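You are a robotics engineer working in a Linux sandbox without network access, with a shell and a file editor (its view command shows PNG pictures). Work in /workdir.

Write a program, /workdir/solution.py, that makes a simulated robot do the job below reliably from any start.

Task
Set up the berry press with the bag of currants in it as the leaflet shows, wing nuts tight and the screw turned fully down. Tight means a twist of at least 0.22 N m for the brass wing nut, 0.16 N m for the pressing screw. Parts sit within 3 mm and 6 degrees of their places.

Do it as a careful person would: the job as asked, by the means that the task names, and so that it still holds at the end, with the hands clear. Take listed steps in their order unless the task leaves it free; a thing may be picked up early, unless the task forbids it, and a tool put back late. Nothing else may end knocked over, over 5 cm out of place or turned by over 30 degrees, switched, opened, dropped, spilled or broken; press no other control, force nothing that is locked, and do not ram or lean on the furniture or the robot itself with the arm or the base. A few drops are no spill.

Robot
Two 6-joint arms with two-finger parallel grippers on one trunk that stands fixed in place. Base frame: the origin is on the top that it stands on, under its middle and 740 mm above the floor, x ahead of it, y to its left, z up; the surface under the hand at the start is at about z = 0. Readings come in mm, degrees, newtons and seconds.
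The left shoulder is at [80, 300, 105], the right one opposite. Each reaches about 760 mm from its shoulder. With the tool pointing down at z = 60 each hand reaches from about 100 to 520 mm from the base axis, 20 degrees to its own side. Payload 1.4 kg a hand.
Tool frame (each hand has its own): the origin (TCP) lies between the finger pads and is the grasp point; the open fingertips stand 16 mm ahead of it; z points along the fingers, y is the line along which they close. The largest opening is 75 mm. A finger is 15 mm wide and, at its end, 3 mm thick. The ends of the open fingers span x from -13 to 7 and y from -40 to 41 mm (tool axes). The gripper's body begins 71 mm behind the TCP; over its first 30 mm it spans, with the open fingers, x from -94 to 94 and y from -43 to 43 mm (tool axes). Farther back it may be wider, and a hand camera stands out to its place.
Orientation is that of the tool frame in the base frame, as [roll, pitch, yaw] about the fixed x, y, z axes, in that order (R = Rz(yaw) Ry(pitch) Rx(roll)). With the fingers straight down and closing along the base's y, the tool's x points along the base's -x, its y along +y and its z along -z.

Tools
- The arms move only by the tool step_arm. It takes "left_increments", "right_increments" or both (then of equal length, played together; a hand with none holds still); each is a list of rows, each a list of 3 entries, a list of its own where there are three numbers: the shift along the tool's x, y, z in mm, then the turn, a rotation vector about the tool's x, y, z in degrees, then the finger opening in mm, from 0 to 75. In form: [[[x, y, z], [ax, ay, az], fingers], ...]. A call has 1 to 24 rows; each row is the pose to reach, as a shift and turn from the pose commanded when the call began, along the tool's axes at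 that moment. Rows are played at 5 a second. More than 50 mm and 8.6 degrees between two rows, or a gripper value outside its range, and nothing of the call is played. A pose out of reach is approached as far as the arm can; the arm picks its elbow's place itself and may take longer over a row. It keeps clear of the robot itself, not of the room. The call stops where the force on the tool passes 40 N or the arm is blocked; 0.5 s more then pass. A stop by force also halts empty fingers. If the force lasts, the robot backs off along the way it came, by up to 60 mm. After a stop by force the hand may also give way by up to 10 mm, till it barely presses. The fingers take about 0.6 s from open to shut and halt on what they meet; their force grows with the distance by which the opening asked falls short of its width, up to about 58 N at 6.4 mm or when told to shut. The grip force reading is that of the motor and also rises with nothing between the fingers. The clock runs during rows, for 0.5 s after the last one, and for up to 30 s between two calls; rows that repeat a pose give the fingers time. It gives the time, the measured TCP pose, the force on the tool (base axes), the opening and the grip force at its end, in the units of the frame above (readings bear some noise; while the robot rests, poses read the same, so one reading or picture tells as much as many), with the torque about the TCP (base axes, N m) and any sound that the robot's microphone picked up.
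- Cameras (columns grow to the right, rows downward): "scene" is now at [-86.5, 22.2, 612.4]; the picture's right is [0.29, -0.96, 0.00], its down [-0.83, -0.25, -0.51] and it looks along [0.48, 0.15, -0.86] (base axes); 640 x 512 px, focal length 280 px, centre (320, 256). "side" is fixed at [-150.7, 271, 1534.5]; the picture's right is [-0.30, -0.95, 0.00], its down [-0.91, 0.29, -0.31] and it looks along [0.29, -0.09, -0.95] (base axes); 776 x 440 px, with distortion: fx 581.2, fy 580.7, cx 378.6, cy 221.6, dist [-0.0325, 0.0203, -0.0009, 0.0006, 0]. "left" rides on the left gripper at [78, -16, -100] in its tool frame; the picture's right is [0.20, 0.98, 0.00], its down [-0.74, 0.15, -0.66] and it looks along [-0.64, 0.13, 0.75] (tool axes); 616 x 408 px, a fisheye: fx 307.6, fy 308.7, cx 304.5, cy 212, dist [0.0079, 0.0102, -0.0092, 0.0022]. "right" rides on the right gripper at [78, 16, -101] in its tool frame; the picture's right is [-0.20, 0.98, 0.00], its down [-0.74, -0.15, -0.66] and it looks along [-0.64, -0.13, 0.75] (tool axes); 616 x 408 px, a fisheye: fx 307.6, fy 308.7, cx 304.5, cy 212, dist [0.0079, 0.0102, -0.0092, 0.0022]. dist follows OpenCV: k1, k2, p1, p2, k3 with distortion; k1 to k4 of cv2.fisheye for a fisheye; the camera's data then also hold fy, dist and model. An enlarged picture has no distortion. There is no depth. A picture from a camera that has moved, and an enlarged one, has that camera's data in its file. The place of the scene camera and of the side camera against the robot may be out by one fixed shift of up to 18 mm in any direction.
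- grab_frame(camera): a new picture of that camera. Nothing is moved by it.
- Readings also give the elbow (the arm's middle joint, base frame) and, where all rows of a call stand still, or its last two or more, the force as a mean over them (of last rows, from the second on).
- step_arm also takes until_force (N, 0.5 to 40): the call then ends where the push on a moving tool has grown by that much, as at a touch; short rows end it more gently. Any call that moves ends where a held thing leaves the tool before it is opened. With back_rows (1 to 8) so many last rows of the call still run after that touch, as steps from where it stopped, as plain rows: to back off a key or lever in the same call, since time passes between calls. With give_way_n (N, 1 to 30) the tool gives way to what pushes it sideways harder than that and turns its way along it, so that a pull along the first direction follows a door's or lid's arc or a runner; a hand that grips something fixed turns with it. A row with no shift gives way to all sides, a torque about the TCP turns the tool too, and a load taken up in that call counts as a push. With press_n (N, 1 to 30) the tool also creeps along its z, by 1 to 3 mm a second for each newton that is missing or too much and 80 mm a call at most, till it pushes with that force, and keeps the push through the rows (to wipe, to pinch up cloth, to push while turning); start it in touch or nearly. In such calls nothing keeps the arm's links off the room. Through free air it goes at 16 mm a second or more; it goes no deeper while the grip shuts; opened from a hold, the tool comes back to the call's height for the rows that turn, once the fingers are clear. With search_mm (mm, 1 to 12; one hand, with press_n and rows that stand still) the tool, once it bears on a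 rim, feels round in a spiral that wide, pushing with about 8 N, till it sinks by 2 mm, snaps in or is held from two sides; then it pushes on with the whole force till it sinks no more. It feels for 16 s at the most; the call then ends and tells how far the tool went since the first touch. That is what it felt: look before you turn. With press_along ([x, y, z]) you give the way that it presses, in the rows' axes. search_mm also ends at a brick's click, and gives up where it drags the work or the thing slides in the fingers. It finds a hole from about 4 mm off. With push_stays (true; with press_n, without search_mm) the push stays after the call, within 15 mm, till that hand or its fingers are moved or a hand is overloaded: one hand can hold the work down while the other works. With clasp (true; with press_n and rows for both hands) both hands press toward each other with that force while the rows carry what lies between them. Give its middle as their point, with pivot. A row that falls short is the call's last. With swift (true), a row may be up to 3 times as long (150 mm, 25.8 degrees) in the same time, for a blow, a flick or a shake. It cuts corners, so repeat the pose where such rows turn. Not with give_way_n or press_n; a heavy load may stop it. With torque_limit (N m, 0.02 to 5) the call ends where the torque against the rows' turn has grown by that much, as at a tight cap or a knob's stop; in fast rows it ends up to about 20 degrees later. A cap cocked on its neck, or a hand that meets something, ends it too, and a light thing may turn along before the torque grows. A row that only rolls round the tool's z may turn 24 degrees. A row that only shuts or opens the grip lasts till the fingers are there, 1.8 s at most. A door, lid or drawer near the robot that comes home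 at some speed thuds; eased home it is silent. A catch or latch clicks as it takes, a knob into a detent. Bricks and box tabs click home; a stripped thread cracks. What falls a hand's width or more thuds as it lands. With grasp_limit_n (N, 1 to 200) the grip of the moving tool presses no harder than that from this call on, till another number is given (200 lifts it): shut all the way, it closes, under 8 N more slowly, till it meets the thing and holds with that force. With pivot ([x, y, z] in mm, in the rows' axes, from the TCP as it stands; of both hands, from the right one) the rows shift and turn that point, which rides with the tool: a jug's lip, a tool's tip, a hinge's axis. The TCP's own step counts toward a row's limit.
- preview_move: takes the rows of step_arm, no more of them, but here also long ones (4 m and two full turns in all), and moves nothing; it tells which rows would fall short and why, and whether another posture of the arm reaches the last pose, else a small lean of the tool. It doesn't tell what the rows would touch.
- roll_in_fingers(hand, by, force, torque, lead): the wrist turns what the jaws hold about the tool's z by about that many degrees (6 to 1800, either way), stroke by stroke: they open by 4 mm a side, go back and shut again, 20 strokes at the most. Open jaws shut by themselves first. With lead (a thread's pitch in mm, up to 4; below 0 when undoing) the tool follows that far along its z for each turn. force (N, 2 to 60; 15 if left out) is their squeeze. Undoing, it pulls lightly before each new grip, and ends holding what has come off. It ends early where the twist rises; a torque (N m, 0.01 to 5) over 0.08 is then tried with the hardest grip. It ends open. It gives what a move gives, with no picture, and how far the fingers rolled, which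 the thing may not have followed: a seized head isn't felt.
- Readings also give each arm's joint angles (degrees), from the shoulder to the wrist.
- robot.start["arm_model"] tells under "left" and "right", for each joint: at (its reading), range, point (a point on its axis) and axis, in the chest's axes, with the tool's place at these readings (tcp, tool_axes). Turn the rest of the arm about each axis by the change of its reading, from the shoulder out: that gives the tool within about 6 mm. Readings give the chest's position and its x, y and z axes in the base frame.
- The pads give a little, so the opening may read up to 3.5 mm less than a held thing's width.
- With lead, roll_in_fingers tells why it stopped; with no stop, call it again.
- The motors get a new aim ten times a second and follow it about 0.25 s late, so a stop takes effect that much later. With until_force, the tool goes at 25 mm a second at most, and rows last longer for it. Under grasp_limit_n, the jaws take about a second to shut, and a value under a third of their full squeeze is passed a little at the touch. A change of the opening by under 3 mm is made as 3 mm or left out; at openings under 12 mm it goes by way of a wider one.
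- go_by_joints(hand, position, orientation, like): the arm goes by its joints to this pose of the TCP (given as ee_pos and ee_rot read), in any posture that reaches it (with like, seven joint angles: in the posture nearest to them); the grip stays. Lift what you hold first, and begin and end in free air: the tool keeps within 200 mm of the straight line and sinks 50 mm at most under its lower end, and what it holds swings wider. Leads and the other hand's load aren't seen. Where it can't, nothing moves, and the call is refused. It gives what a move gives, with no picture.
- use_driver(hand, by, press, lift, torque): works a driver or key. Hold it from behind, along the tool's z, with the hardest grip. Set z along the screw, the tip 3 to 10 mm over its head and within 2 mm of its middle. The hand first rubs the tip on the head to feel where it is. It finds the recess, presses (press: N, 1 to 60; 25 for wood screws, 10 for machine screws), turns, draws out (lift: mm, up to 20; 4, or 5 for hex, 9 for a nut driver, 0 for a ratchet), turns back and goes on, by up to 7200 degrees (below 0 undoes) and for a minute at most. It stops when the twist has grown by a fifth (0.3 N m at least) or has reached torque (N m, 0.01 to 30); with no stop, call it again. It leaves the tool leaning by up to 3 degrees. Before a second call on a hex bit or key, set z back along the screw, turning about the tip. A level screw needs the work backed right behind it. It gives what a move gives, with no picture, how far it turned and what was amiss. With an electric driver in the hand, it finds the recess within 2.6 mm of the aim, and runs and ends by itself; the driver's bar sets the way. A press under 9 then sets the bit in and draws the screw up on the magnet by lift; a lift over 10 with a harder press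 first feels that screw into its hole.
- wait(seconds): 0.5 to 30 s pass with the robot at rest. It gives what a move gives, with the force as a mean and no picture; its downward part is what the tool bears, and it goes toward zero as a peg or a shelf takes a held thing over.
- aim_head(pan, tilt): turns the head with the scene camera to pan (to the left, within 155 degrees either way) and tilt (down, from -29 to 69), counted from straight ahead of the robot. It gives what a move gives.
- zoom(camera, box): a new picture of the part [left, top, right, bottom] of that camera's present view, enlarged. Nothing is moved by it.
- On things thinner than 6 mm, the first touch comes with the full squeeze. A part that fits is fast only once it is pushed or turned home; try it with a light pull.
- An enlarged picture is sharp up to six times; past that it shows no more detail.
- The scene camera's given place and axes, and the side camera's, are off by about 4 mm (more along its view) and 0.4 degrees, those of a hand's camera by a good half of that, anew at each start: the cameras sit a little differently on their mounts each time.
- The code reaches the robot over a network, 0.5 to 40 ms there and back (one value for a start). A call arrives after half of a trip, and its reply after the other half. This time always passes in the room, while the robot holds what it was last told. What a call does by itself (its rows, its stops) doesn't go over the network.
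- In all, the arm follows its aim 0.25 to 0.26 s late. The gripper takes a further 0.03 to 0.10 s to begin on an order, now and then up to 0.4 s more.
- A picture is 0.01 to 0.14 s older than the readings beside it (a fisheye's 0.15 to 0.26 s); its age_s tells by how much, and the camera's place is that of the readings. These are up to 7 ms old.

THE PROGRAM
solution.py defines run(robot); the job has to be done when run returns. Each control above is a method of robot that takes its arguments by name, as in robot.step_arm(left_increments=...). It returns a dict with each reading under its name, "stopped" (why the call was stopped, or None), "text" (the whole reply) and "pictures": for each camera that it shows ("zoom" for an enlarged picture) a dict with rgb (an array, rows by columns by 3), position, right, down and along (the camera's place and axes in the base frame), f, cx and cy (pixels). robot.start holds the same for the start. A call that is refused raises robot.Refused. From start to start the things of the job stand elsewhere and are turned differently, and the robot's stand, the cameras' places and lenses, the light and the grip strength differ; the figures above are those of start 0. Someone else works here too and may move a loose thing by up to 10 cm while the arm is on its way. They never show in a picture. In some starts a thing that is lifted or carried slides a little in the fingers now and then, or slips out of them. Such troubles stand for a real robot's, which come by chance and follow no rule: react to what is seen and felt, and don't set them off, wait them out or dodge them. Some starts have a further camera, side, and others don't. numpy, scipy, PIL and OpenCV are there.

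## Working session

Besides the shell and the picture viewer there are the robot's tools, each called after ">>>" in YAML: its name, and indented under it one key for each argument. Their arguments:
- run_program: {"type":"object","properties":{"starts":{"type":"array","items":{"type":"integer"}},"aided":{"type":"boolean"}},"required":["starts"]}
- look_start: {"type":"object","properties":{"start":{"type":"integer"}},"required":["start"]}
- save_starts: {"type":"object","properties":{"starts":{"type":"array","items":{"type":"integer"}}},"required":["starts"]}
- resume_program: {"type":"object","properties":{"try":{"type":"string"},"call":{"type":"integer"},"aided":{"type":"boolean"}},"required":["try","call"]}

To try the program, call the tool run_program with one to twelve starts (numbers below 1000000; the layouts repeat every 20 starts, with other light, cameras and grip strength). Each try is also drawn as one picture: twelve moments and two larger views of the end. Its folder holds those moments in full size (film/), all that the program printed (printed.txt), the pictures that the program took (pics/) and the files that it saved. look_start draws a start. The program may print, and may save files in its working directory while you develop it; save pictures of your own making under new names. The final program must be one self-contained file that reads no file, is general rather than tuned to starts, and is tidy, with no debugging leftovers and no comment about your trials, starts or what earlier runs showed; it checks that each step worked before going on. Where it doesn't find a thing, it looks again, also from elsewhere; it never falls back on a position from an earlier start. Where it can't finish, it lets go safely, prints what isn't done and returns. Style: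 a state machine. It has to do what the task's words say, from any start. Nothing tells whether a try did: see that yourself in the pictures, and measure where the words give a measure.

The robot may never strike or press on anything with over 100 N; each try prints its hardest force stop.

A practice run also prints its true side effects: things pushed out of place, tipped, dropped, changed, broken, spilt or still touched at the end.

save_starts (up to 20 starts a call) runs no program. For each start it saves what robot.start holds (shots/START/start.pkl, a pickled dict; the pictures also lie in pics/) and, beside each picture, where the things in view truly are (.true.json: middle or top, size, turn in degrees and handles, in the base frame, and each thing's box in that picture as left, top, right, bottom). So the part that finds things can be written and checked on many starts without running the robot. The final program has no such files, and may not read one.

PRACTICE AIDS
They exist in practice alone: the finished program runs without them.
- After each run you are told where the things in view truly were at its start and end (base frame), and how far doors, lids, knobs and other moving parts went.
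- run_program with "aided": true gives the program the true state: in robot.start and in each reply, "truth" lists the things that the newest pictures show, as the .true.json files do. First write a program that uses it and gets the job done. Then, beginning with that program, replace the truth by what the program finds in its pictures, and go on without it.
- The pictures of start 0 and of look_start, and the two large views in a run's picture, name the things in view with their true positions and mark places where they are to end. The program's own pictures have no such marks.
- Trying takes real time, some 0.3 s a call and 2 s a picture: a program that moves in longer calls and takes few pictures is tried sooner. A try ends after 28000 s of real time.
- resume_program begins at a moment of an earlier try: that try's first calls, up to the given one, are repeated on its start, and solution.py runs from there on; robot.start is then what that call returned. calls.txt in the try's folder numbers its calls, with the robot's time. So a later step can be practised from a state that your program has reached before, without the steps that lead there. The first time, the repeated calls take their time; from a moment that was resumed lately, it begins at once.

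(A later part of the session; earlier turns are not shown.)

```bash
cd /workdir/dev && ls && wc -l src/* && cat src/a_geometry* src/b_shapes*
```

```text
build.py
c1.py
c10.py
c11.py
c2.py
c3.py
c4.py
c5.py
c6.py
c7.py
c8.py
c9.py
calcore.py
calposes.pkl
calshapes.py
cf
cfg.json
col.pkl
crop.py
e1.py
f1.py
f2.py
f3.py
fstat.py
k0.py
k1.py
kin.py
lg
o1.txt
o2.txt
offl.py
offl2.py
old_helpers.py
ov.py
p_bag.json
p_base.json
p_disc.json
p_grid.json
p_half.json
p_holder.json
p_nut.json
p_pin.json
p_screw.json
p_yoke.json
qstat.py
sheet.py
sol.py
sol_old.py
src
src_bak1
src_bak2
src_bak3
src_bak4
sstat.py
sub.py
t1.py
t10.py
t11.py
t12.py
t13.py
t14.py
t15.py
t16.py
t17.py
t18.py
t2.py
t20.py
t21.py
t22.py
t3.py
t4.py
t5.py
t6.py
t7.py
t8.py
t9.py
tr
x_collect.py
x_dev.py
x_exp.py
x_fric.py
   175 src/a_geometry.py
   218 src/b_shapes.py
   326 src/c_vision.py
   149 src/d_belief.py
   371 src/e_planner.py
   156 src/f_rig.py
   203 src/g_eyes.py
    78 src/h_places.py
   599 src/i_job.py
  2275 total
"""Set up the berry press with its bag of currants, in the order of the leaflet.

The things are found by matching models of their edges to the cameras' pictures. One Kalman
filter holds their places together with the errors of both arms and of the cameras. A planner
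picks the hand, the grasp and the way, and a state machine works through the leaflet and checks
each step before it goes on. Lengths are in mm and angles in degrees.
"""
import itertools
from collections import Counter
from dataclasses import dataclass, field
from functools import cache, cached_property

import cv2
import numpy as np
from scipy.linalg import block_diag
from scipy.spatial import ConvexHull, cKDTree
from scipy.spatial.transform import Rotation

# ---------------------------------------------------------------------------------- poses

X, Y, Z = range(3)
HERE = np.eye(4)


def shift(x=0.0, y=0.0, z=0.0):
    x, y, z = np.broadcast_arrays(x, y, z)
    pose = np.zeros(x.shape + (4, 4)) + HERE
    pose[..., :3, 3] = np.stack([x, y, z], -1)
    return pose


def turn(axis, degrees):
    angle = np.radians(degrees)
    pose = np.zeros(np.shape(angle) + (4, 4)) + HERE
    i, j = (axis + 1) % 3, (axis + 2) % 3
    pose[..., i, i] = pose[..., j, j] = np.cos(angle)
    pose[..., j, i] = np.sin(angle)
    pose[..., i, j] = -pose[..., j, i]
    return pose


def twist(vector):
    """The pose of six numbers: a shift and a rotation vector."""
    vector = np.asarray(vector, float)
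    pose = shift(vector[..., 0], vector[..., 1], vector[..., 2])
    rotation = Rotation.from_rotvec(np.radians(vector[..., 3:]).reshape(-1, 3))
    pose[..., :3, :3] = rotation.as_matrix().reshape(vector.shape[:-1] + (3, 3))
    return pose


def untwist(pose):
    rotation = Rotation.from_matrix(pose[..., :3, :3].reshape(-1, 3, 3)).as_rotvec()
    return np.concatenate([pose[..., :3, 3], np.degrees(rotation).reshape(pose.shape[:-2] + (3,))], -1)


def inv(pose):
    result = np.zeros(pose.shape) + HERE
    result[..., :3, :3] = pose[..., :3, :3].swapaxes(-1, -2)
    result[..., :3, 3:] = -result[..., :3, :3] @ pose[..., :3, 3:]
    return result


def apply(pose, points):
    return np.asarray(points, float) @ pose[..., :3, :3].swapaxes(-1, -2) + pose[..., None, :3, 3]


def norm(vectors):
    return np.linalg.norm(vectors, axis=-1)


def wrap(angle, period=360):
    return (angle + period / 2) % period - period / 2


def yaw_of(pose):
    return np.degrees(np.arctan2(pose[..., 1, 0], pose[..., 0, 0]))


def tilt_of(pose):
    return np.degrees(np.arccos(np.clip(pose[..., 2, 2], -1, 1)))


# ---------------------------------------------------------------------------------- the arms

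SIDE = {"left": 1, "right": -1}
LOWEST = np.array([-148, -88, 2, -88, -86, -118.0])
HIGHEST = np.array([148, 118, 175, 85, 86, 118.0])
UPPER_ARM, FOREARM, FOREARM_RISE, WRIST = 264, 245, 60, 74
DOWN = turn(Y, 180)
FLANGE_TO_TOOL = shift(-44, 0, -166.3) @ DOWN
FINGERTIP = 15.5
JOINT_AXES = (Z, Y, Y, Y, X, Z)
LINK_WEIGHTS = ((1, 12.8, (0, 0, 132)), (2, 9.8, (122, 0, 55)), (3, 4.5, (20, 0, -60)),
                (4, 3.4, (0, 0, -10)), (5, 6.9, (0, 0, -70)))


def shoulder(hand):
    return shift(60, 300 * SIDE[hand], 105)


def links(base, joints):
    """The frames of the six links and of the tool."""
    offsets = (HERE, shift(20), shift(z=UPPER_ARM), shift(FOREARM, 0, FOREARM_RISE), shift(z=-WRIST), HERE)
    frames, frame = [], base
    for i, zero in enumerate((0, 0, 90, 90, 0, 0)):
        frame = frame @ offsets[i] @ turn(JOINT_AXES[i], joints[..., i] - zero)
        frames.append(frame)
    return frames + [frame @ FLANGE_TO_TOOL]


def solve(base, tool):
    """The joint angles that put the tool at a pose; NaN where it is too far."""
    flange = inv(base) @ tool @ inv(FLANGE_TO_TOOL)
    wrist = flange[..., :3, 3]
    swing = np.degrees(np.arctan2(wrist[..., 1], wrist[..., 0]))
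    rest = turn(Z, -swing) @ flange
    pitch = np.arctan2(rest[..., 0, 2], rest[..., 2, 2])
    out = norm(wrist[..., :2]) - 20 + WRIST * np.sin(pitch)
    up = wrist[..., 2] + WRIST * np.cos(pitch)
    forearm = np.hypot(FOREARM, FOREARM_RISE)
    cosine = (out ** 2 + up ** 2 - UPPER_ARM ** 2 - forearm ** 2) / (2 * UPPER_ARM * forearm)
    bend = np.arccos(np.where(abs(cosine) < 1, cosine, np.nan))
    lift = np.degrees(np.arctan2(out, up) - np.arctan2(forearm * np.sin(bend), UPPER_ARM + forearm * np.cos(bend)))
    elbow = np.degrees(bend + np.arctan2(FOREARM_RISE, FOREARM))
    return np.stack([swing, lift, elbow, np.degrees(pitch) + 180 - lift - elbow,
                     -np.degrees(np.arcsin(np.clip(rest[..., 1, 2], -1, 1))),
                     np.degrees(np.arctan2(rest[..., 1, 0], rest[..., 1, 1]))], -1)


def joint_room(joints):
    """Degrees left to the nearest joint limit, an all but straight elbow counting as one."""
    room = np.minimum((np.minimum(joints - LOWEST, HIGHEST - joints)).min(-1), joints[..., 2] - 30)
    return np.nan_to_num(room, nan=-90)


def gravity_torques(joints):
    frames = links(HERE, joints)
    torques = np.zeros(joints.shape)
    for link, weight, centre in LINK_WEIGHTS:
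        point = apply(frames[link], [centre])[..., 0, :]
        for j in range(1, min(link, 4) + 1):
            lever, axis = point - frames[j][..., :3, 3], frames[j][..., :3, JOINT_AXES[j]]
            torques[..., j] += weight / 1000 * (axis[..., 1] * lever[..., 0] - axis[..., 0] * lever[..., 1])
    return torques


def camera_mount(hand):
    return np.array([78.0, -16 * SIDE[hand], -100])


@cache
def arm_balls(hand, gap):
    """Balls that cover an arm: for each link, rows of x, y, z and radius."""
    def chain(start, end, count):
        return np.linspace(start, end, count)

    tool = [chain((-44, 0, -166, 34), (-44, 0, -100, 34), 4), chain((-30, 0, -125, 10), (*camera_mount(hand), 10), 8),
            [(*camera_mount(hand), 19)]]
    tool += [chain((x, -36, -80, 15), (x, 36, -80, 15), 5) for x in (-80, -56, -32, -8)]
    for side in (1, -1):
        for z, back, radius, count in ((13.5, -5, 2, 4), (8, -9, 2.5, 4), (1, -14, 3.5, 4), (-8, -20, 5, 4),
                                       (-20, -30, 7, 4), (-35, -42, 9.5, 4), (-52, -52, 12, 4), (-68, -62, 14, 4)):
            y = side * (gap / 2 + radius)
            tool.append(chain((10 - radius, y, z, radius), (back, y, z, radius), count))
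    return {0: chain((0, 0, -70, 48), (10, 0, 0, 52), 3), 1: chain((0, 0, 40, 44), (0, 0, UPPER_ARM, 48), 7),
            2: chain((20, 0, 50, 44), (FOREARM, 0, FOREARM_RISE, 42), 7),
            3: np.array([(0, 0, -40, 42), (55, 0, -70, 38), (55, 0, -35, 38)]), 6: np.vstack(tool)}


def balls_at(hand, gap, frames, first_link=0):
    """The centres and radii of an arm's balls, the tool's coming last."""
    balls = {link: rows for link, rows in arm_balls(hand, round(gap)).items() if link >= first_link}
    centres = np.concatenate([apply(frames[link], rows[:, :3]) for link, rows in balls.items()], -2)
    return centres, np.concatenate([rows[:, 3] for rows in balls.values()])


# ---------------------------------------------------------------------------------- shapes


def lathe(profile, pose=HERE, sides=24, arc=None):
    """A solid turned about z from a profile of (radius, z) corners, listed anticlockwise."""
    profile = np.array(profile, float)
    count = len(profile)
    angles = np.radians(np.linspace(*arc, sides + 1) if arc else np.arange(sides) * 360 / sides)
    radii = np.maximum(profile[:, 0] * 2 / (1 + np.cos((angles[1] - angles[0]) / 2)), 1e-4)
    corners = np.stack([np.outer(np.cos(angles), radii), np.outer(np.sin(angles), radii),
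                        np.tile(profile[:, 1], (len(angles), 1))], -1).reshape(-1, 3)
    faces = []
    for i, j in itertools.product(range(sides), range(count)):
        a, b, k = i * count, (i + 1) % len(angles) * count, (j + 1) % count
        faces += [(a + j, b + j, b + k), (a + j, b + k, a + k)]
    if arc:
        last = sides * count
        for j in range(1, count - 1):
            faces += [(0, j, j + 1), (last, last + j + 1, last + j)]
    return apply(pose, corners), np.array(faces)


def tube(inner, outer, bottom, top, pose=HERE, sides=24, arc=None):
    return lathe([(inner, bottom), (outer, bottom), (outer, top), (inner, top)], pose, sides, arc)


def hull(corners, pose=HERE):
    corners = np.array(corners, float)
    shell = ConvexHull(corners)
    faces = shell.simplices.copy()
    a, b, c = corners[faces].swapaxes(0, 1)
    inward = (np.cross(b - a, c - a) * shell.equations[:, :3]).sum(1) < 0
    faces[inward] = faces[inward, ::-1]
    return apply(pose, corners), faces


def box(xs, ys, zs, pose=HERE):
    return hull(list(itertools.product(xs, ys, zs)), pose)


def ball(radius, pose):
    return lathe([(radius * np.sin(a), -radius * np.cos(a)) for a in np.linspace(0, np.pi, 10)], pose, 18)


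class Shape:
    """A triangle mesh of solids, with the edges that can show in a picture."""

    def __init__(self, solids):
        starts = np.cumsum([0] + [len(corners) for corners, _ in solids])
        self.corners = np.vstack([corners for corners, _ in solids])
        faces = np.vstack([faces + start for (_, faces), start in zip(solids, starts)])
        a, b, c = self.corners[faces].swapaxes(0, 1)
        normals = np.cross(b - a, c - a)
        real = norm(normals) > 5e-3
        self.faces, self.areas = faces[real], norm(normals[real]) / 2
        self.normals = normals[real] / (2 * self.areas[:, None])
        self.centre = (self.corners.min(0) + self.corners.max(0)) / 2
        self.radius = norm(self.corners - self.centre).max()

    @cached_property
    def edges(self):
        """Rows of two corners, the two faces that meet there, and whether they meet sharply."""
        meeting = {}
        for index, face in enumerate(self.faces.tolist()):
            for pair in itertools.combinations(sorted(face), 2):
                meeting.setdefault(pair, []).append(index)
        edges = np.array([(*pair, *faces) for pair, faces in meeting.items() if len(faces) == 2])
        cosine = (self.normals[edges[:, 2]] * self.normals[edges[:, 3]]).sum(1)
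        return np.c_[edges, cosine < 0.85][cosine < 0.9995]

    @cache
    def cloud(self, spacing):
        """Points spread over the surface."""
        random = np.random.default_rng(0)
        count = int(6 * self.areas.sum() / spacing ** 2) + 50
        faces = self.faces[random.choice(len(self.faces), count, p=self.areas / self.areas.sum())]
        points = (self.corners[faces] * random.dirichlet((1, 1, 1), count)[..., None]).sum(1)
        return points[np.unique(np.round(points / spacing), axis=0, return_index=True)[1]]


POST_SPACING, POST_TOP, POST_SHOULDER = 100, 176.2, 143.9
TRAY_FLOOR, RECESS_FLOOR = 35.2, 29.6
LUG_SPACING, TOP_LUG, STAVE = 71.7, 79.2, 22.26
GRID_HEIGHT, HALF_HEIGHT, PIN_SHAFT, YOKE_EYE, YOKE_HUB = 16, 90, 62.6, 14, 18
HOLDER_TOP, HOLDER_FLOOR = 40, 6
PIN_HOLES, SCREW_HOLE = shift([28, -28], -38, HOLDER_FLOOR), shift(0, 29, HOLDER_FLOOR)
BAR_HEIGHT = 77.1


def press_solids():
    solids = [box((-58.5, 58.5), (-121.2, 121.2), (1, 9.7)),
              lathe([(0, 27.6), (55, 27.6), (55, 32.5), (84.9, 32.5), (84.9, TRAY_FLOOR), (52.8, TRAY_FLOOR),
                     (52.8, RECESS_FLOOR), (0, RECESS_FLOOR)], sides=56),
              tube(82.9, 86.8, 32.3, 50.4, sides=52, arc=(-170.1, 170.1)),
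              box((-115, -80), (-16.6, 16.6), (32.6, 35.1))]
    for side in (1, -1):
        solids += [box((-115, -82.9), (14.2 * side, 16.6 * side), (35.1, 47.3)),
                   lathe([(0, 9.7), (12.8, 9.7), (12.8, 41.3), (8.8, 41.3), (8.8, POST_SHOULDER), (5.8, POST_SHOULDER),
                          (5.8, POST_TOP), (0, POST_TOP)], shift(0, side * POST_SPACING))]
        solids += [tube(0, 3.3, 9.6, 10.6, shift(x, side * 108), 12) for x in (46, -46)]
    return solids


def grid_solids():
    slats = [box((x - 5.3, x + 5.3), (-length, length), (0.2, GRID_HEIGHT - 0.2))
             for x, length in ((0, 45), (29, 33.4), (-29, 33.4))]
    return [tube(42.7, 51.4, 0, GRID_HEIGHT, sides=48)] + slats


def half_solids():
    solids = [box((53, 59.4), (-9.6, 9.6), (0, HALF_HEIGHT), turn(Z, STAVE * (k - 3.5))) for k in range(8)]
    for band in (24, 60.1):
        solids.append(tube(60, 61.7, band, band + 19.1, sides=24, arc=(-88.8, 88.8)))
        for side, lug in ((-1, band - 0.2), (1, band + 10)):
            solids += [tube(5.2, 7.9, lug, lug + 9.1, shift(0, side * LUG_SPACING), 16),
                       box((5.9, 8.8), (side * 60, side * 69.7), (lug + 0.1, lug + 9))]
    return solids


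def yoke_solids():
    solids = [tube(8.5, 16.9, 0, YOKE_HUB, sides=32)]
    for end in turn(Z, [0, 180]):
        solids += [tube(6.4, 13.9, 0, YOKE_EYE, end @ shift(0, POST_SPACING), 32),
                   box((-8.4, 8.4), (12.9, 90), (0.1, 13.5), end)]
    return solids


def nut_solids():
    wing = [(x, y, z) for x, z in ((9, 0.5), (20.9, 11.9), (20.5, 19.5), (15.3, 22), (9, 11.5)) for y in (-2.2, 2.2)]
    return [tube(6.1, 10.5, 0, 12)] + [hull(wing, end) for end in turn(Z, [0, 180])]


def screw_solids():
    return [lathe([(0, 0), (5.3, 0), (6.7, 1.4), (6.7, 68.1), (11.9, 68.1), (11.9, 86), (0, 86)]),
            tube(0, 5.9, -52.4, 52.4, shift(z=BAR_HEIGHT) @ turn(Y, 90)),
            ball(8.2, shift(52.4, 0, BAR_HEIGHT)), ball(8.2, shift(-52.4, 0, BAR_HEIGHT))]


def holder_solids():
    holes = [tube(0, radius, -0.2, 0.1, shift(*hole[:2, 3], HOLDER_TOP))
             for radius, hole in ((8.5, SCREW_HOLE), (4.35, PIN_HOLES[0]), (4.35, PIN_HOLES[1]))]
    return [box((-41.7, 41.7), (-54.7, 54.7), (0, HOLDER_TOP))] + holes


def foot_solids():
    outline = [(sx * x, sy * y, z) for x, y in ((35.2, 93.5), (29, 99.7))
               for sx in (1, -1) for sy in (1, -1) for z in (-0.1, 0)]
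    return [hull(outline)] + [tube(0, 2.8, -0.05, 0.05, shift(x, y), 12) for x in (20, -20) for y in (50, 90, -50, -90)]


@cache
def gripper_shape(gap):
    """The fingers and the gripper's body, a little larger than they are."""
    finger = [(12, -1, 18), (-9, -1, 18), (11, 5, 18), (-9, 5, 18), (11, 22, -42), (-55, 24, -42), (-64, -1, -45),
              (11, -1, -68), (11, 31, -68), (-70, 31, -68), (-70, -1, -68)]
    return Shape([hull((np.array(finger) + (0, gap / 2, 0)) * (1, side, 1)) for side in (1, -1)]
                 + [box((-90, 16), (-65, 65), (-100, -64))])


@dataclass(frozen=True, eq=False)
class Kind:
    """A sort of thing: its shape, its colour and the turn that leaves it the same (0: any).

    Its rests are the turns in which it can lie on the table, from the usual one to the most upset.
    Its likenesses are the turns about its axis in which it can be mistaken for itself.
    """
    shape: Shape
    colour: str
    period: int
    rests: tuple = (HERE,)
    squeeze: float = 60
    clarity: float = 1
    likenesses: tuple = ()

    def lying(self, rotation, level=0):
        """The pose in which it lies on a level, turned so, with its middle over the origin."""
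        x, y, _ = apply(rotation, [self.shape.centre])[0]
        return shift(-x, -y, level + self.shape.corners[:, 2].min() - apply(rotation, self.shape.corners)[:, 2].min()) @ rotation

    @cached_property
    def attitudes(self):
        """Turns that bring each side of it up, for when it leans on something."""
        step = np.clip(1100 / self.shape.radius, 12, 22)
        return [turn(X, tilt) @ turn(Z, spin) for tilt in np.linspace(0, 180, int(180 / step) + 1) for spin in
                np.linspace(0, self.period, int(self.period * np.sin(np.radians(tilt)) / step) + 1, endpoint=False)]


NUT_ROLLS = (0, -20, 20)
KINDS = {
    "press": Kind(Shape(press_solids()), "green", 360, likenesses=(180,)),
    "grid": Kind(Shape(grid_solids()), None, 180, likenesses=(30, 60, 90, 120, 150)),
    "half": Kind(Shape(half_solids()), "dark", 360, (HERE, turn(Y, 90), turn(Y, -90), turn(X, 180)),
                 likenesses=tuple(STAVE * k for k in (-3, -2, -1, 1, 2, 3))),
    "pin": Kind(Shape([lathe([(0, 0), (3.5, 0), (3.5, PIN_SHAFT), (7.4, PIN_SHAFT), (7.4, 80.5), (6, 82), (0, 82)])]),
                "brass", 0, (turn(X, 86.4),)),
    "bag": Kind(Shape([lathe([(0, 0), (44.9, 0), (46, 10), (46, 47.8), (7.2, 55.8), (9.2, 73), (0, 73)], sides=48)]),
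                "purple", 0, (HERE, turn(X, 90)), squeeze=20, clarity=0.8),
    "disc": Kind(Shape([lathe([(0, 0), (51.4, 0), (51.4, 6.1), (18.1, 6.1), (18.1, 28), (0, 28)], sides=48)]),
                 "green", 0),
    "yoke": Kind(Shape(yoke_solids()), "green", 180),
    "nut": Kind(Shape(nut_solids()), "brass", 180, (HERE, *turn(X, 90) @ turn(Z, NUT_ROLLS), turn(X, 130), turn(X, 180))),
    "screw": Kind(Shape(screw_solids()), "steel", 180, (turn(X, 85.6),), clarity=0.85),
    "holder": Kind(Shape(holder_solids()), None, 360, likenesses=(180,)),
    "foot": Kind(Shape(foot_solids()), "steel", 180),
    "leaflet": Kind(Shape([hull([(x, y, z) for x, z in ((0, 0), (3, 0), (140, 265), (143, 264)) for y in (-210, 210)])]),
                    "pale", 360),
    "basin": Kind(Shape([lathe([(0, 0), (58, 0), (80, 20), (95, 50), (105, 86), (0, 86)], sides=40)]), "pale", 0),
}
MAST = Shape([tube(0, 50, 0, 15), hull([(x - z * 0.29, y, z) for x in (-28, 28) for y in (-28, 28) for z in (0, 480)])])
TRUNK = Shape([tube(0, 45, 60, 350)])
THINGS = ("press", "holder", "half 1", "half 2", "bag", "disc", "yoke", "grid", "screw", "nut 1", "nut 2", "pin 1", "pin 2")


def kind_of(name):
    """Things are named by their kind, and with a number where there are two."""
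    return KINDS[name.split()[0]]
```

```bash
cd /workdir/dev && cat src/c_vision* src/d_belief*
```

```text
# ---------------------------------------------------------------------------------- pictures

EDGE_BINS = 8
EDGE_CONTRAST = 0.05
FATNESS = 0.2


def edge_maps(image, spread):
    """For each direction of an edge's normal, how clearly such an edge lies near each pixel."""
    gx, gy = (cv2.Sobel(image, cv2.CV_32F, *order, scale=0.25) for order in ((1, 0), (0, 1)))
    xx, yy, xy = (cv2.transform(a * b, np.ones((1, 3))) for a, b in ((gx, gx), (gy, gy), (gx, gy)))
    power, angle = cv2.magnitude(xx - yy, 2 * xy), cv2.phase(xx - yy, 2 * xy)
    strength = power / (power + EDGE_CONTRAST ** 2)
    disc = cv2.getStructuringElement(cv2.MORPH_ELLIPSE, (2 * spread + 1,) * 2)
    maps = np.stack([cv2.GaussianBlur(cv2.dilate(
        strength * np.maximum(np.cos(angle - np.float32(2 * np.pi * k / EDGE_BINS)), 0) ** 2, disc), (0, 0), 0.6 * spread)
        for k in range(EDGE_BINS)])
    return maps - 0.5 * maps.mean(0)


def edge_bin(normals):
    return np.round(np.arctan2(normals[..., 1], normals[..., 0]) * EDGE_BINS / np.pi).astype(int) % EDGE_BINS


class Picture:
    """A camera's picture. Points and poses given to it are in the camera's axes."""

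    def __init__(self, camera, data):
        self.camera, self.rgb = camera, data["rgb"]
        self.size = np.array(self.rgb.shape[1::-1])
        self.focal = np.array([data["f"], data.get("fy", data["f"])])
        self.centre = np.array([data["cx"], data["cy"]]) - 0.5
        self.fisheye = data["dist"] if data.get("model") == "fisheye" else None
        u, _, v = np.linalg.svd(np.array([data["right"], data["down"], data["along"]]).T)
        self.stated = shift(*data["position"])
        self.stated[:3, :3] = u @ v

    @cached_property
    def image(self):
        """The picture on a scale on which equal contrasts are about equally clear."""
        return cv2.GaussianBlur(np.sqrt(self.rgb.astype(np.float32) / 255), (0, 0), 0.7)

    @cached_property
    def light(self):
        """The picture on the scale of light, on which blur leaves edges where they are."""
        return cv2.GaussianBlur(np.square(self.rgb.astype(np.float32) / 255), (0, 0), 0.7)

    @cached_property
    def edges(self):
        return edge_maps(self.image, 2)

    def project(self, points):
        if self.fisheye is None:
            return points[..., :2] / np.maximum(points[..., 2:], 1e-3) * self.focal + self.centre
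        off_axis = norm(points[..., :2]) + 1e-9
        angle = np.arctan2(off_axis, points[..., 2])
        bent = angle * np.polyval([*self.fisheye[::-1], 1], np.minimum(angle ** 2, 2.5))
        return points[..., :2] * (bent / off_axis)[..., None] * self.focal + self.centre

    def shows(self, pixels, border=5):
        return ((pixels > border) & (pixels < self.size - 1 - border)).all(-1)

    def motion(self, pose, points):
        """How far each point of a body moves in the picture with each number of the body's twist."""
        steps = apply(pose @ twist(np.eye(6) * 0.01), points)
        return np.moveaxis(self.project(steps) - self.project(apply(pose, points)), 0, -1) / 0.01

    def crossings(self, pixels, normals, reach):
        """Along each normal, the offsets of the edges that cross it and how clear they are."""
        offsets = np.arange(-reach - 2, reach + 3.0)
        profile = 0
        for aside in (-1.5, 0, 1.5):
            line = (pixels + aside * normals[:, ::-1] * (1, -1))[:, None] + normals[:, None] * offsets[:, None]
            profile = profile + cv2.remap(self.light, line.astype(np.float32), None, cv2.INTER_LINEAR,
                                          borderMode=cv2.BORDER_REPLICATE) / 3
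        slope = norm(profile[:, 2:] - profile[:, :-2])
        before, at, after = slope[:, :-2], slope[:, 1:-1], slope[:, 2:]
        peak = (at > before) & (at >= after)
        profile = np.sqrt(np.sqrt(profile))
        contrast = norm(profile[:, 3:-1] - profile[:, 1:-3])
        return (offsets[2:-2] + peak * 0.5 * (before - after) / np.minimum(before - 2 * at + after, -1e-9),
                peak * contrast ** 2 / (contrast ** 2 + EDGE_CONTRAST ** 2))


def hidden(points, bodies):
    """Which points the bodies, pairs of a shape and its pose, hide from an eye at the origin."""
    result = np.zeros(len(points), bool)
    ranges = norm(points)
    rays = (points / ranges[:, None]).astype(np.float32)
    for shape, pose in bodies:
        near = np.flatnonzero(~result & (norm(np.cross(rays, apply(pose, [shape.centre]))) < shape.radius))
        if not len(near):
            continue
        corners, normals = apply(pose, shape.corners), shape.normals @ pose[:3, :3].T
        heights = (corners[shape.faces[:, 0]] * normals).sum(1)
        facing = np.flatnonzero(heights < 0)
        a, b, c = corners[shape.faces[facing]].swapaxes(0, 1)
        ray, face = np.nonzero(np.logical_and.reduce(
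            [rays[near] @ np.cross(u, v).T.astype(np.float32) <= 0 for u, v in ((a, b), (b, c), (c, a))]))
        ray, face = near[ray], facing[face]
        slant = np.minimum((rays[ray] * normals[face]).sum(1), -1e-9)
        behind = ranges[ray] - heights[face] / slant
        result[ray[(behind > 0.4) & (behind * -slant > 0.05)]] = True
    return result


def behind_balls(points, centres, radii):
    ranges = norm(points)[:, None]
    along = points @ centres.T / ranges
    return ((norm(centres) ** 2 - along ** 2 < radii ** 2) & (along > 0) & (along < ranges)).any(1)


def outline(shape, pose, spacing):
    """Points of a body's creases and contours that an eye at the origin sees, their tangents, and which are contours.

    Along a contour's tangent the body lies to the left in the picture.
    """
    eye = inv(pose)[:3, 3]
    facing = ((eye - shape.corners[shape.faces[:, 0]]) * shape.normals).sum(1) > 0
    first, second = facing[shape.edges[:, 2]], facing[shape.edges[:, 3]]
    shown = (first != second) | (first & (shape.edges[:, 4] > 0))
    start, end = shape.corners[shape.edges[shown, :2]].swapaxes(0, 1)
    rays = (start + end) / 2 - eye
    across = np.cross(rays, end - start)
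    senses = np.where((across * shape.normals[shape.edges[shown, 2:4]].sum(1)).sum(1) > 0, 1, -1)
    lengths = norm(across) / norm(rays) + 1e-9
    total = np.r_[0, np.cumsum(lengths)]
    marks = np.arange(spacing / 2, total[-1], spacing)
    edge = np.searchsorted(total, marks) - 1
    tangents = (end - start)[edge]
    points = start[edge] + tangents * ((marks - total[edge]) / lengths[edge])[:, None]
    seen = ~hidden(apply(pose, points), [(shape, pose)])
    return points[seen], (tangents * (senses[edge] / norm(tangents))[:, None])[seen], (first != second)[shown][edge][seen]


@dataclass
class Match:
    """A body's pose in a picture, the information on its twist, and the share of its edges that were found."""
    pose: np.ndarray
    information: np.ndarray
    quality: float
    points: int


class Fit:
    """Fits a shape to a picture, near an expected pose with a given covariance of its twist."""

    def __init__(self, picture, shape, pose, covariance, covered):
        self.picture, self.shape, self.pose, self.covered = picture, shape, pose, covered
        self.covariance = covariance + 1e-6 * np.eye(6)
        distance = norm(apply(pose, [shape.centre]))[0]
        self.spacing = max(2.5 * distance / picture.focal[0], shape.radius / 45)
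        self.expected = self.trace(pose)

    def trace(self, pose):
        """The visible edge points, their pixels, their outward normals in the picture, and which are contours."""
        points, tangents, contours = outline(self.shape, pose, self.spacing)
        seen = apply(pose, points)
        pixels = self.picture.project(seen)
        keep = self.picture.shows(pixels) & (seen[:, 2] > 15)
        keep[keep] = ~self.covered(seen[keep])
        along = self.picture.project(apply(pose, (points + 0.05 * tangents)[keep])) - pixels[keep]
        return points[keep], pixels[keep], along[:, ::-1] * (-1, 1) / (norm(along)[:, None] + 1e-12), contours[keep]

    def guesses(self):
        """The best twists on a lattice over the ways in which the body's picture is uncertain."""
        points, pixels, normals, _ = self.expected
        if len(points) < 12:
            return []
        some = slice(None, None, len(points) // 150 + 1)
        points, pixels, normals = points[some], pixels[some], normals[some]
        root = np.linalg.cholesky(self.covariance)
        motion = self.picture.motion(self.pose, points) @ root
        _, spreads, modes = np.linalg.svd(np.einsum("ni,nij->nj", normals, motion) / np.sqrt(len(points)), False)
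        if spreads[0] < 1:
            return [np.zeros(6)]
        step = 1.5
        while np.prod(2 * np.round(3.2 * spreads / step) + 1) > 30000:
            step *= 1.15
        counts = np.round(3.2 * spreads / step)
        lattice = np.stack(np.meshgrid(*[np.arange(-n, n + 1) * step / s for n, s in zip(counts, spreads + 1e-9)]), -1)
        lattice = lattice.reshape(-1, 6)
        lattice = lattice[norm(lattice) < 4]
        moved = (lattice @ modes).astype(np.float32) @ motion.reshape(-1, 6).T.astype(np.float32)
        moved = np.clip(moved.reshape(len(lattice), -1, 2) + (pixels + 0.5).astype(np.float32), 0, self.picture.size - 1)
        moved = moved.astype(np.int32)
        scores = self.picture.edges[edge_bin(normals), moved[..., 1], moved[..., 0]].mean(1) - 0.003 * norm(lattice) ** 2
        found, least = [], scores.max() - 0.06
        while len(found) < 3 and scores.max() > least:
            best = lattice[scores.argmax()]
            found.append(root @ (best @ modes))
            scores[norm((lattice - best) * spreads) < 2.5 * step] = -1
        return found

    def refine(self, guess):
        """Fit the twist, and with it how much fatter than it is the body shows."""
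        prior = block_diag(np.linalg.inv(self.covariance), 1 / FATNESS ** 2)
        for widths in ((3, 2), (1.4, 1), (0.8, 0.8)):
            pose = self.pose @ twist(guess)
            points, pixels, normals, contours = self.trace(pose)
            if len(points) < 12:
                return None
            slopes = np.c_[np.einsum("ni,nij->nj", normals, self.picture.motion(pose, points)), contours]
            offsets, clarity = self.picture.crossings(pixels, normals, int(3 * widths[0] + 2))
            change = np.zeros(7)
            for width in np.repeat(widths, 4):
                misses = offsets - (slopes @ change)[:, None]
                votes = clarity * np.exp(-0.5 * (misses / width) ** 2)
                weights = 1 / (votes.sum(1) + 0.15) / max(width, 1) ** 2
                information = slopes.T @ (slopes * (weights * votes.sum(1))[:, None])
                pull = slopes.T @ (weights * (votes * misses).sum(1))
                change += np.linalg.solve(information + prior, pull - prior @ (np.r_[guess, 0] + change))
            guess = untwist(inv(self.pose) @ pose @ twist(change[:6]))
        information = information[:6, :6] - np.outer(information[6, :6], information[6, :6]) / (information + prior)[6, 6]
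        unbiased = np.linalg.solve(information + 0.05 * np.eye(6), prior[:6, :6] @ guess)
        quality = (clarity * (abs(misses) < 1.2)).max(1).sum() / max(len(points), 0.7 * len(self.expected[0]))
        return Match(self.pose @ twist(guess + unbiased), information, quality, len(points))

    def best(self):
        matches = filter(None, map(self.refine, self.guesses()))
        return max(matches, key=lambda match: match.quality, default=None)


COLOURS = ("green", "purple", "brass", "dark", "steel", "pale")


def colour_maps(rgb):
    """How much each pixel has of each colour, judged against the wood of the table."""
    red, green, blue = np.moveaxis(np.log(cv2.blur(rgb, (3, 3)) + np.float32(8)), -1, 0)
    tints = np.stack([green - red, blue - green, (red + green + blue) / 3])
    wood = (abs(tints[:2] + 0.3) < 0.2).all(0)
    if wood.any():
        wood &= tints[2] >= np.percentile(tints[2][wood], 40)
        tints -= np.median(tints[:, wood], 1)[:, None, None]
    greener, bluer, lighter = tints
    excess = (greener - 0.35, np.minimum(bluer - greener, bluer) - 0.14, -bluer - 0.33,
              np.minimum(-lighter - 0.3, 0.22 - greener),
              np.minimum.reduce([-lighter - 0.1, greener + bluer - 0.08, 0.4 - greener]),
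              np.minimum.reduce([greener - 0.12, bluer - 0.1, lighter + 0.4]))
    return np.clip(0.5 + 6 * np.stack(excess), 0, 1)


@cache
def template(shape, bearing, height):
    """Edge points, points along their tangents and surface points of a body, seen from a direction in its own axes."""
    pose = inv(shift(*shape.centre) @ turn(Z, bearing) @ turn(Y, -height) @ shift(600))
    points, tangents, _ = outline(shape, pose, shape.radius / 15)
    surface = shape.cloud(shape.radius / 6)
    surface = surface[~hidden(apply(pose, surface), [(shape, pose)])]
    some, few = (np.linspace(0, len(rows) - 1, count).astype(int) for rows, count in ((points, 72), (surface, 24)))
    return np.vstack([points[some], points[some] + tangents[some], surface[few]])


class TopView:
    """A picture laid flat on the table, in which things are sought at every place and turn within a square."""
    SIZE, LEVEL, CELL, STEP = 528, 15, 120, 4
    FULL, UNSEEN = 100, 22

    def __init__(self, picture, eye, covered, centre, reach, margin):
        self.picture, self.eye, self.centre, self.reach = picture, eye[:3, 3], np.array(centre[:2]), reach
        self.corner, self.pixel = self.centre - reach - margin, 2 * (reach + margin) / self.SIZE
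        axis = np.arange(self.SIZE) * self.pixel
        points = apply(inv(eye) @ shift(*self.corner, self.LEVEL), np.stack(np.meshgrid(axis, axis, [0]), -1)[:, :, 0])
        pixels = picture.project(points).astype(np.float32)
        edges = edge_maps(cv2.remap(picture.image, pixels, None, cv2.INTER_LINEAR), 3)
        colours = [cv2.remap(layer, pixels, None, cv2.INTER_LINEAR) for layer in colour_maps(picture.rgb)]
        self.maps = np.round(self.FULL * np.concatenate([edges, colours])).astype(np.int8)
        self.maps[:, ~picture.shows(pixels, 3)] = self.UNSEEN
        self.rays = points[2::5, 2::5].copy()
        self.hide(covered)

    def hide(self, covered):
        """Leave out what something else covers."""
        unseen = covered(self.rays.reshape(-1, 3)).reshape(self.rays.shape[:2]).astype(np.uint8)
        unseen = cv2.resize(unseen, self.maps.shape[1:], interpolation=cv2.INTER_NEAREST)
        self.maps[:, cv2.dilate(unseen, np.ones((5, 5), np.uint8)) > 0] = self.UNSEEN

    def seen_at(self, point, height):
        """The place at a height that lies in line with a point, from the eye."""
        return (self.eye + (point - self.eye) * (self.eye[2] - height) / (self.eye[2] - point[2]))[:2]

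    def search(self, kind, lie):
        """Candidates for a thing that lies so, as pairs of a score and a pose."""
        count = int(np.ceil(2 * self.reach / self.CELL))
        offsets = (np.arange(count) + 0.5) * 2 * self.reach / count - self.reach
        found = []
        for offset in itertools.product(offsets, offsets):
            cell = self.centre + offset
            span = self.reach / count + kind.shape.radius
            low, high = (np.maximum((cell + side * span - self.corner) / self.pixel, 0).astype(int) for side in (-1, 1))
            colour = self.maps[EDGE_BINS + COLOURS.index(kind.colour or "dark"), low[1]:high[1], low[0]:high[0]]
            if (colour > 0.6 * self.FULL).sum() * self.pixel ** 2 > 0.05 * kind.shape.radius ** 2:
                found += self.search_cell(kind, lie, np.r_[cell, kind.shape.centre[2]], self.reach / count)
        return found

    def search_cell(self, kind, lie, point, reach):
        """The two best candidates whose middles show near a point."""
        middle = apply(lie, [kind.shape.centre])[0]
        cell = self.seen_at(point, middle[2])
        period = kind.period if abs(lie[2, 2]) > 0.999 else 360
        poses = turn(Z, np.linspace(0, period, int(period * min(kind.shape.radius, 100) / 400) + 1, endpoint=False)) @ lie
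        eye = self.eye - (*cell, 0)
        x, y, z = ((eye - middle) @ poses[:, :3, :3]).T
        points = apply(poses, [template(kind.shape, round(bearing / 20) * 20 % 360, round(height / 14) * 14) for
                               bearing, height in np.degrees([np.arctan2(y, x), np.arctan2(z, np.hypot(x, y))]).T])
        scale = (eye[2] - self.LEVEL) / np.maximum(eye[2] - points[..., 2:], 30)
        flat = eye[:2] + (points[..., :2] - eye[:2]) * scale
        layers = np.full(points.shape[:2], EDGE_BINS + COLOURS.index(kind.colour or "dark"))
        layers[:, 72:144] = edge_bin((flat[:, 72:144] - flat[:, :72])[..., ::-1] * (-1, 1))
        steps = np.arange(-reach, reach + self.STEP, self.STEP)
        index = ((flat + cell - self.corner)[:, 72:, :, None] + scale[:, 72:, :, None] * steps) / self.pixel + 0.5
        index = np.clip(index, 0, self.SIZE - 1).astype(np.int32)
        rows = ((layers[:, 72:, None] * self.SIZE + index[:, :, 1]) * self.SIZE).astype(np.int32)
        scores = np.empty((len(poses), len(steps), len(steps)))
        for k in range(len(poses)):
            values = self.maps.take(rows[k, :, None, :] + index[k, :, 0, :, None])
            edges, colour = (part.sum(0, np.int16) / (len(part) * self.FULL) for part in (values[:72], values[72:]))
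            scores[k] = edges * (np.minimum(0.4 + colour, 1) if kind.colour else 1)
        found = []
        for _ in range(2):
            k, i, j = np.unravel_index(scores.argmax(), scores.shape)
            found.append((scores[k, i, j], shift(cell[0] + steps[i], cell[1] + steps[j]) @ poses[k]))
            scores[:, np.hypot(*np.ix_(steps - steps[i], steps - steps[j])) < 25] = -1
        return found


# ---------------------------------------------------------------------------------- the belief

ON_TOP = np.array([1, 1, 0, 0, 0, 1])
ARM_WANDER = np.array([0.9, 0.9, 0.9, 0.25, 0.25, 0.25])


@dataclass
class Place:
    """A thing's pose is its parent's, then the pivot, an uncertain twist about it, and the remainder."""
    parent: str
    pivot: np.ndarray
    remainder: np.ndarray


class Belief:
    """A Kalman filter over the errors of the arms and cameras and the places of the things.

    Methods that take a state also take a stack of states, which gives their derivatives.
    """

    def __init__(self):
        self.state, self.covariance = np.zeros(0), np.zeros((0, 0))
        self.slots, self.places, self.joints, self.last_seen = {}, {}, {}, {}
        self.define("head shift", [11, 11, 11])
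        self.define("head mount", [3, 3, 5, 0.4, 0.4, 0.4])
        for hand in SIDE:
            self.define(hand + " base", [4, 4, 4, 0.8, 0.8, 0.8], [0, 0, -3, 0, -0.8, 0])
            self.define(hand + " zeros", [1.5, 1.5, 1.5, 2.2, 2.2, 2.2])
            self.define(hand + " sag", [0, 0.06, 0.06, 0.3, 0.5, 0], [0, 0.1, 0.07, 0.4, 0.7, 0])
            self.define(hand + " wander", ARM_WANDER)
            self.define(hand + " mount", [1.8, 1.8, 3.5, 0.25, 0.25, 0.25])

    def define(self, key, sigmas, mean=0):
        if key not in self.slots:
            self.slots[key] = slice(len(self.state), len(self.state) + len(sigmas))
            self.state, self.covariance = np.pad(self.state, (0, len(sigmas))), np.pad(self.covariance, (0, len(sigmas)))
        slot = self.slots[key]
        self.state[slot] = mean
        self.covariance[slot] = self.covariance[:, slot] = 0
        self.loosen(key, sigmas)

    def loosen(self, key, sigmas):
        self.covariance[self.slots[key], self.slots[key]] += np.diag(np.square(sigmas))

    def loosen_along(self, name, way):
        step = np.r_[way, 0, 0, 0]
        self.covariance[self.slots[name], self.slots[name]] += np.outer(step, step)

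    def value(self, key, state=None):
        return (self.state if state is None else state)[..., self.slots[key]]

    def moved(self, hand, joints):
        """Take an arm's new joint readings. What was known of its small errors fades as it moves."""
        travel = norm(joints - self.joints.get(hand, joints))
        self.joints[hand] = joints
        if travel > 0.02:
            kept, slot = np.exp(-(travel + 1.5) / 30), self.slots[hand + " wander"]
            self.state[slot] *= kept
            self.covariance[slot] *= kept
            self.covariance[:, slot] *= kept
            self.loosen(hand + " wander", ARM_WANDER * np.sqrt(1 - kept ** 2))

    def base(self, hand, state=None):
        return shoulder(hand) @ shift(z=-105) @ twist(self.value(hand + " base", state)) @ shift(z=105)

    def joint_errors(self, hand, joints, state=None):
        return self.value(hand + " zeros", state) + self.value(hand + " sag", state) * gravity_torques(joints)

    def frames(self, hand, joints=None, state=None):
        """Where an arm's links and tool truly are at these joint readings."""
        joints = self.joints[hand] if joints is None else joints
        frames = links(self.base(hand, state), joints + self.joint_errors(hand, joints, state))
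        return frames[:-1] + [frames[-1] @ twist(self.value(hand + " wander", state))]

    def joints_for(self, hand, tool):
        """The joint readings at which the tool truly is at a pose."""
        true = solve(self.base(hand), tool @ inv(twist(self.value(hand + " wander"))))
        return true - self.joint_errors(hand, true - self.joint_errors(hand, true))

    def pose(self, name, state=None):
        """The pose of a hand's tool or of a thing, in the base frame."""
        if name == "table":
            return HERE
        if name in SIDE:
            return self.frames(name, state=state)[-1]
        place = self.places[name]
        return self.pose(place.parent, state) @ place.pivot @ twist(self.value(name, state)) @ place.remainder

    def relative(self, name, other):
        return inv(self.pose(other)) @ self.pose(name)

    def middle(self, name):
        return apply(self.pose(name), [kind_of(name).shape.centre])[0]

    @property
    def missing(self):
        return [name for name in THINGS if name not in self.places]

    def forget(self, name):
        """Drop a thing and what stands in it, noting where it was."""
        self.last_seen[name] = self.middle(name)
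        self.places = {other: place for other, place in self.places.items() if name not in (other, place.parent)}

    def held_by(self, hand):
        return next((name for name, place in self.places.items() if place.parent == hand), None)

    def eye(self, picture, state=None):
        """The true pose of the camera that has just taken this picture."""
        camera = picture.camera
        if camera == "scene":
            error = shift(*np.moveaxis(self.value("head shift", state), -1, 0))
            return error @ picture.stated @ twist(self.value("head mount", state))
        mount = inv(links(shoulder(camera), self.joints[camera])[-1]) @ picture.stated
        return self.pose(camera, state) @ mount @ twist(self.value(camera + " mount", state))

    def linearise(self, function):
        """A pose that depends on the state, and the derivative of its twist."""
        pose = function(self.state)
        varied = function(self.state + 1e-3 * np.eye(len(self.state)))
        return pose, untwist(inv(pose) @ varied).T / 1e-3

    def put(self, name, parent, pose, sigmas, about=None):
        """Start afresh with a thing at a pose on its parent, uncertain about a pivot in the parent's axes."""
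        pivot = shift(*apply(pose, [kind_of(name).shape.centre])[0]) if about is None else about
        self.places[name] = Place(parent, pivot, inv(pivot) @ pose)
        self.define(name, sigmas)

    def hand_on(self, name, parent, pose, kept, sigmas, about=None):
        """Give a thing a new parent. The twist from this pose on it is kept in part, and else settles to zero."""
        pivot = shift(*pose[:3, 3]) if about is None else about
        place = Place(parent, pivot, inv(pivot) @ pose)

        def offset(state):
            return untwist(inv(self.pose(parent, state) @ pivot) @ self.pose(name, state) @ inv(place.remainder)) * kept

        mean, slot = offset(self.state), self.slots[name]
        change = np.eye(len(self.state))
        change[slot] = (offset(self.state + 1e-3 * change) - mean).T / 1e-3
        self.state[slot], self.covariance = mean, change @ self.covariance @ change.T
        self.places[name] = place
        self.loosen(name, sigmas)

    def observe(self, slopes, miss, noise):
        gain = np.linalg.solve(slopes @ self.covariance @ slopes.T + noise, slopes @ self.covariance).T
        self.state = self.state + gain @ miss
        self.covariance = self.covariance - gain @ slopes @ self.covariance
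        self.covariance = (self.covariance + self.covariance.T) / 2
```

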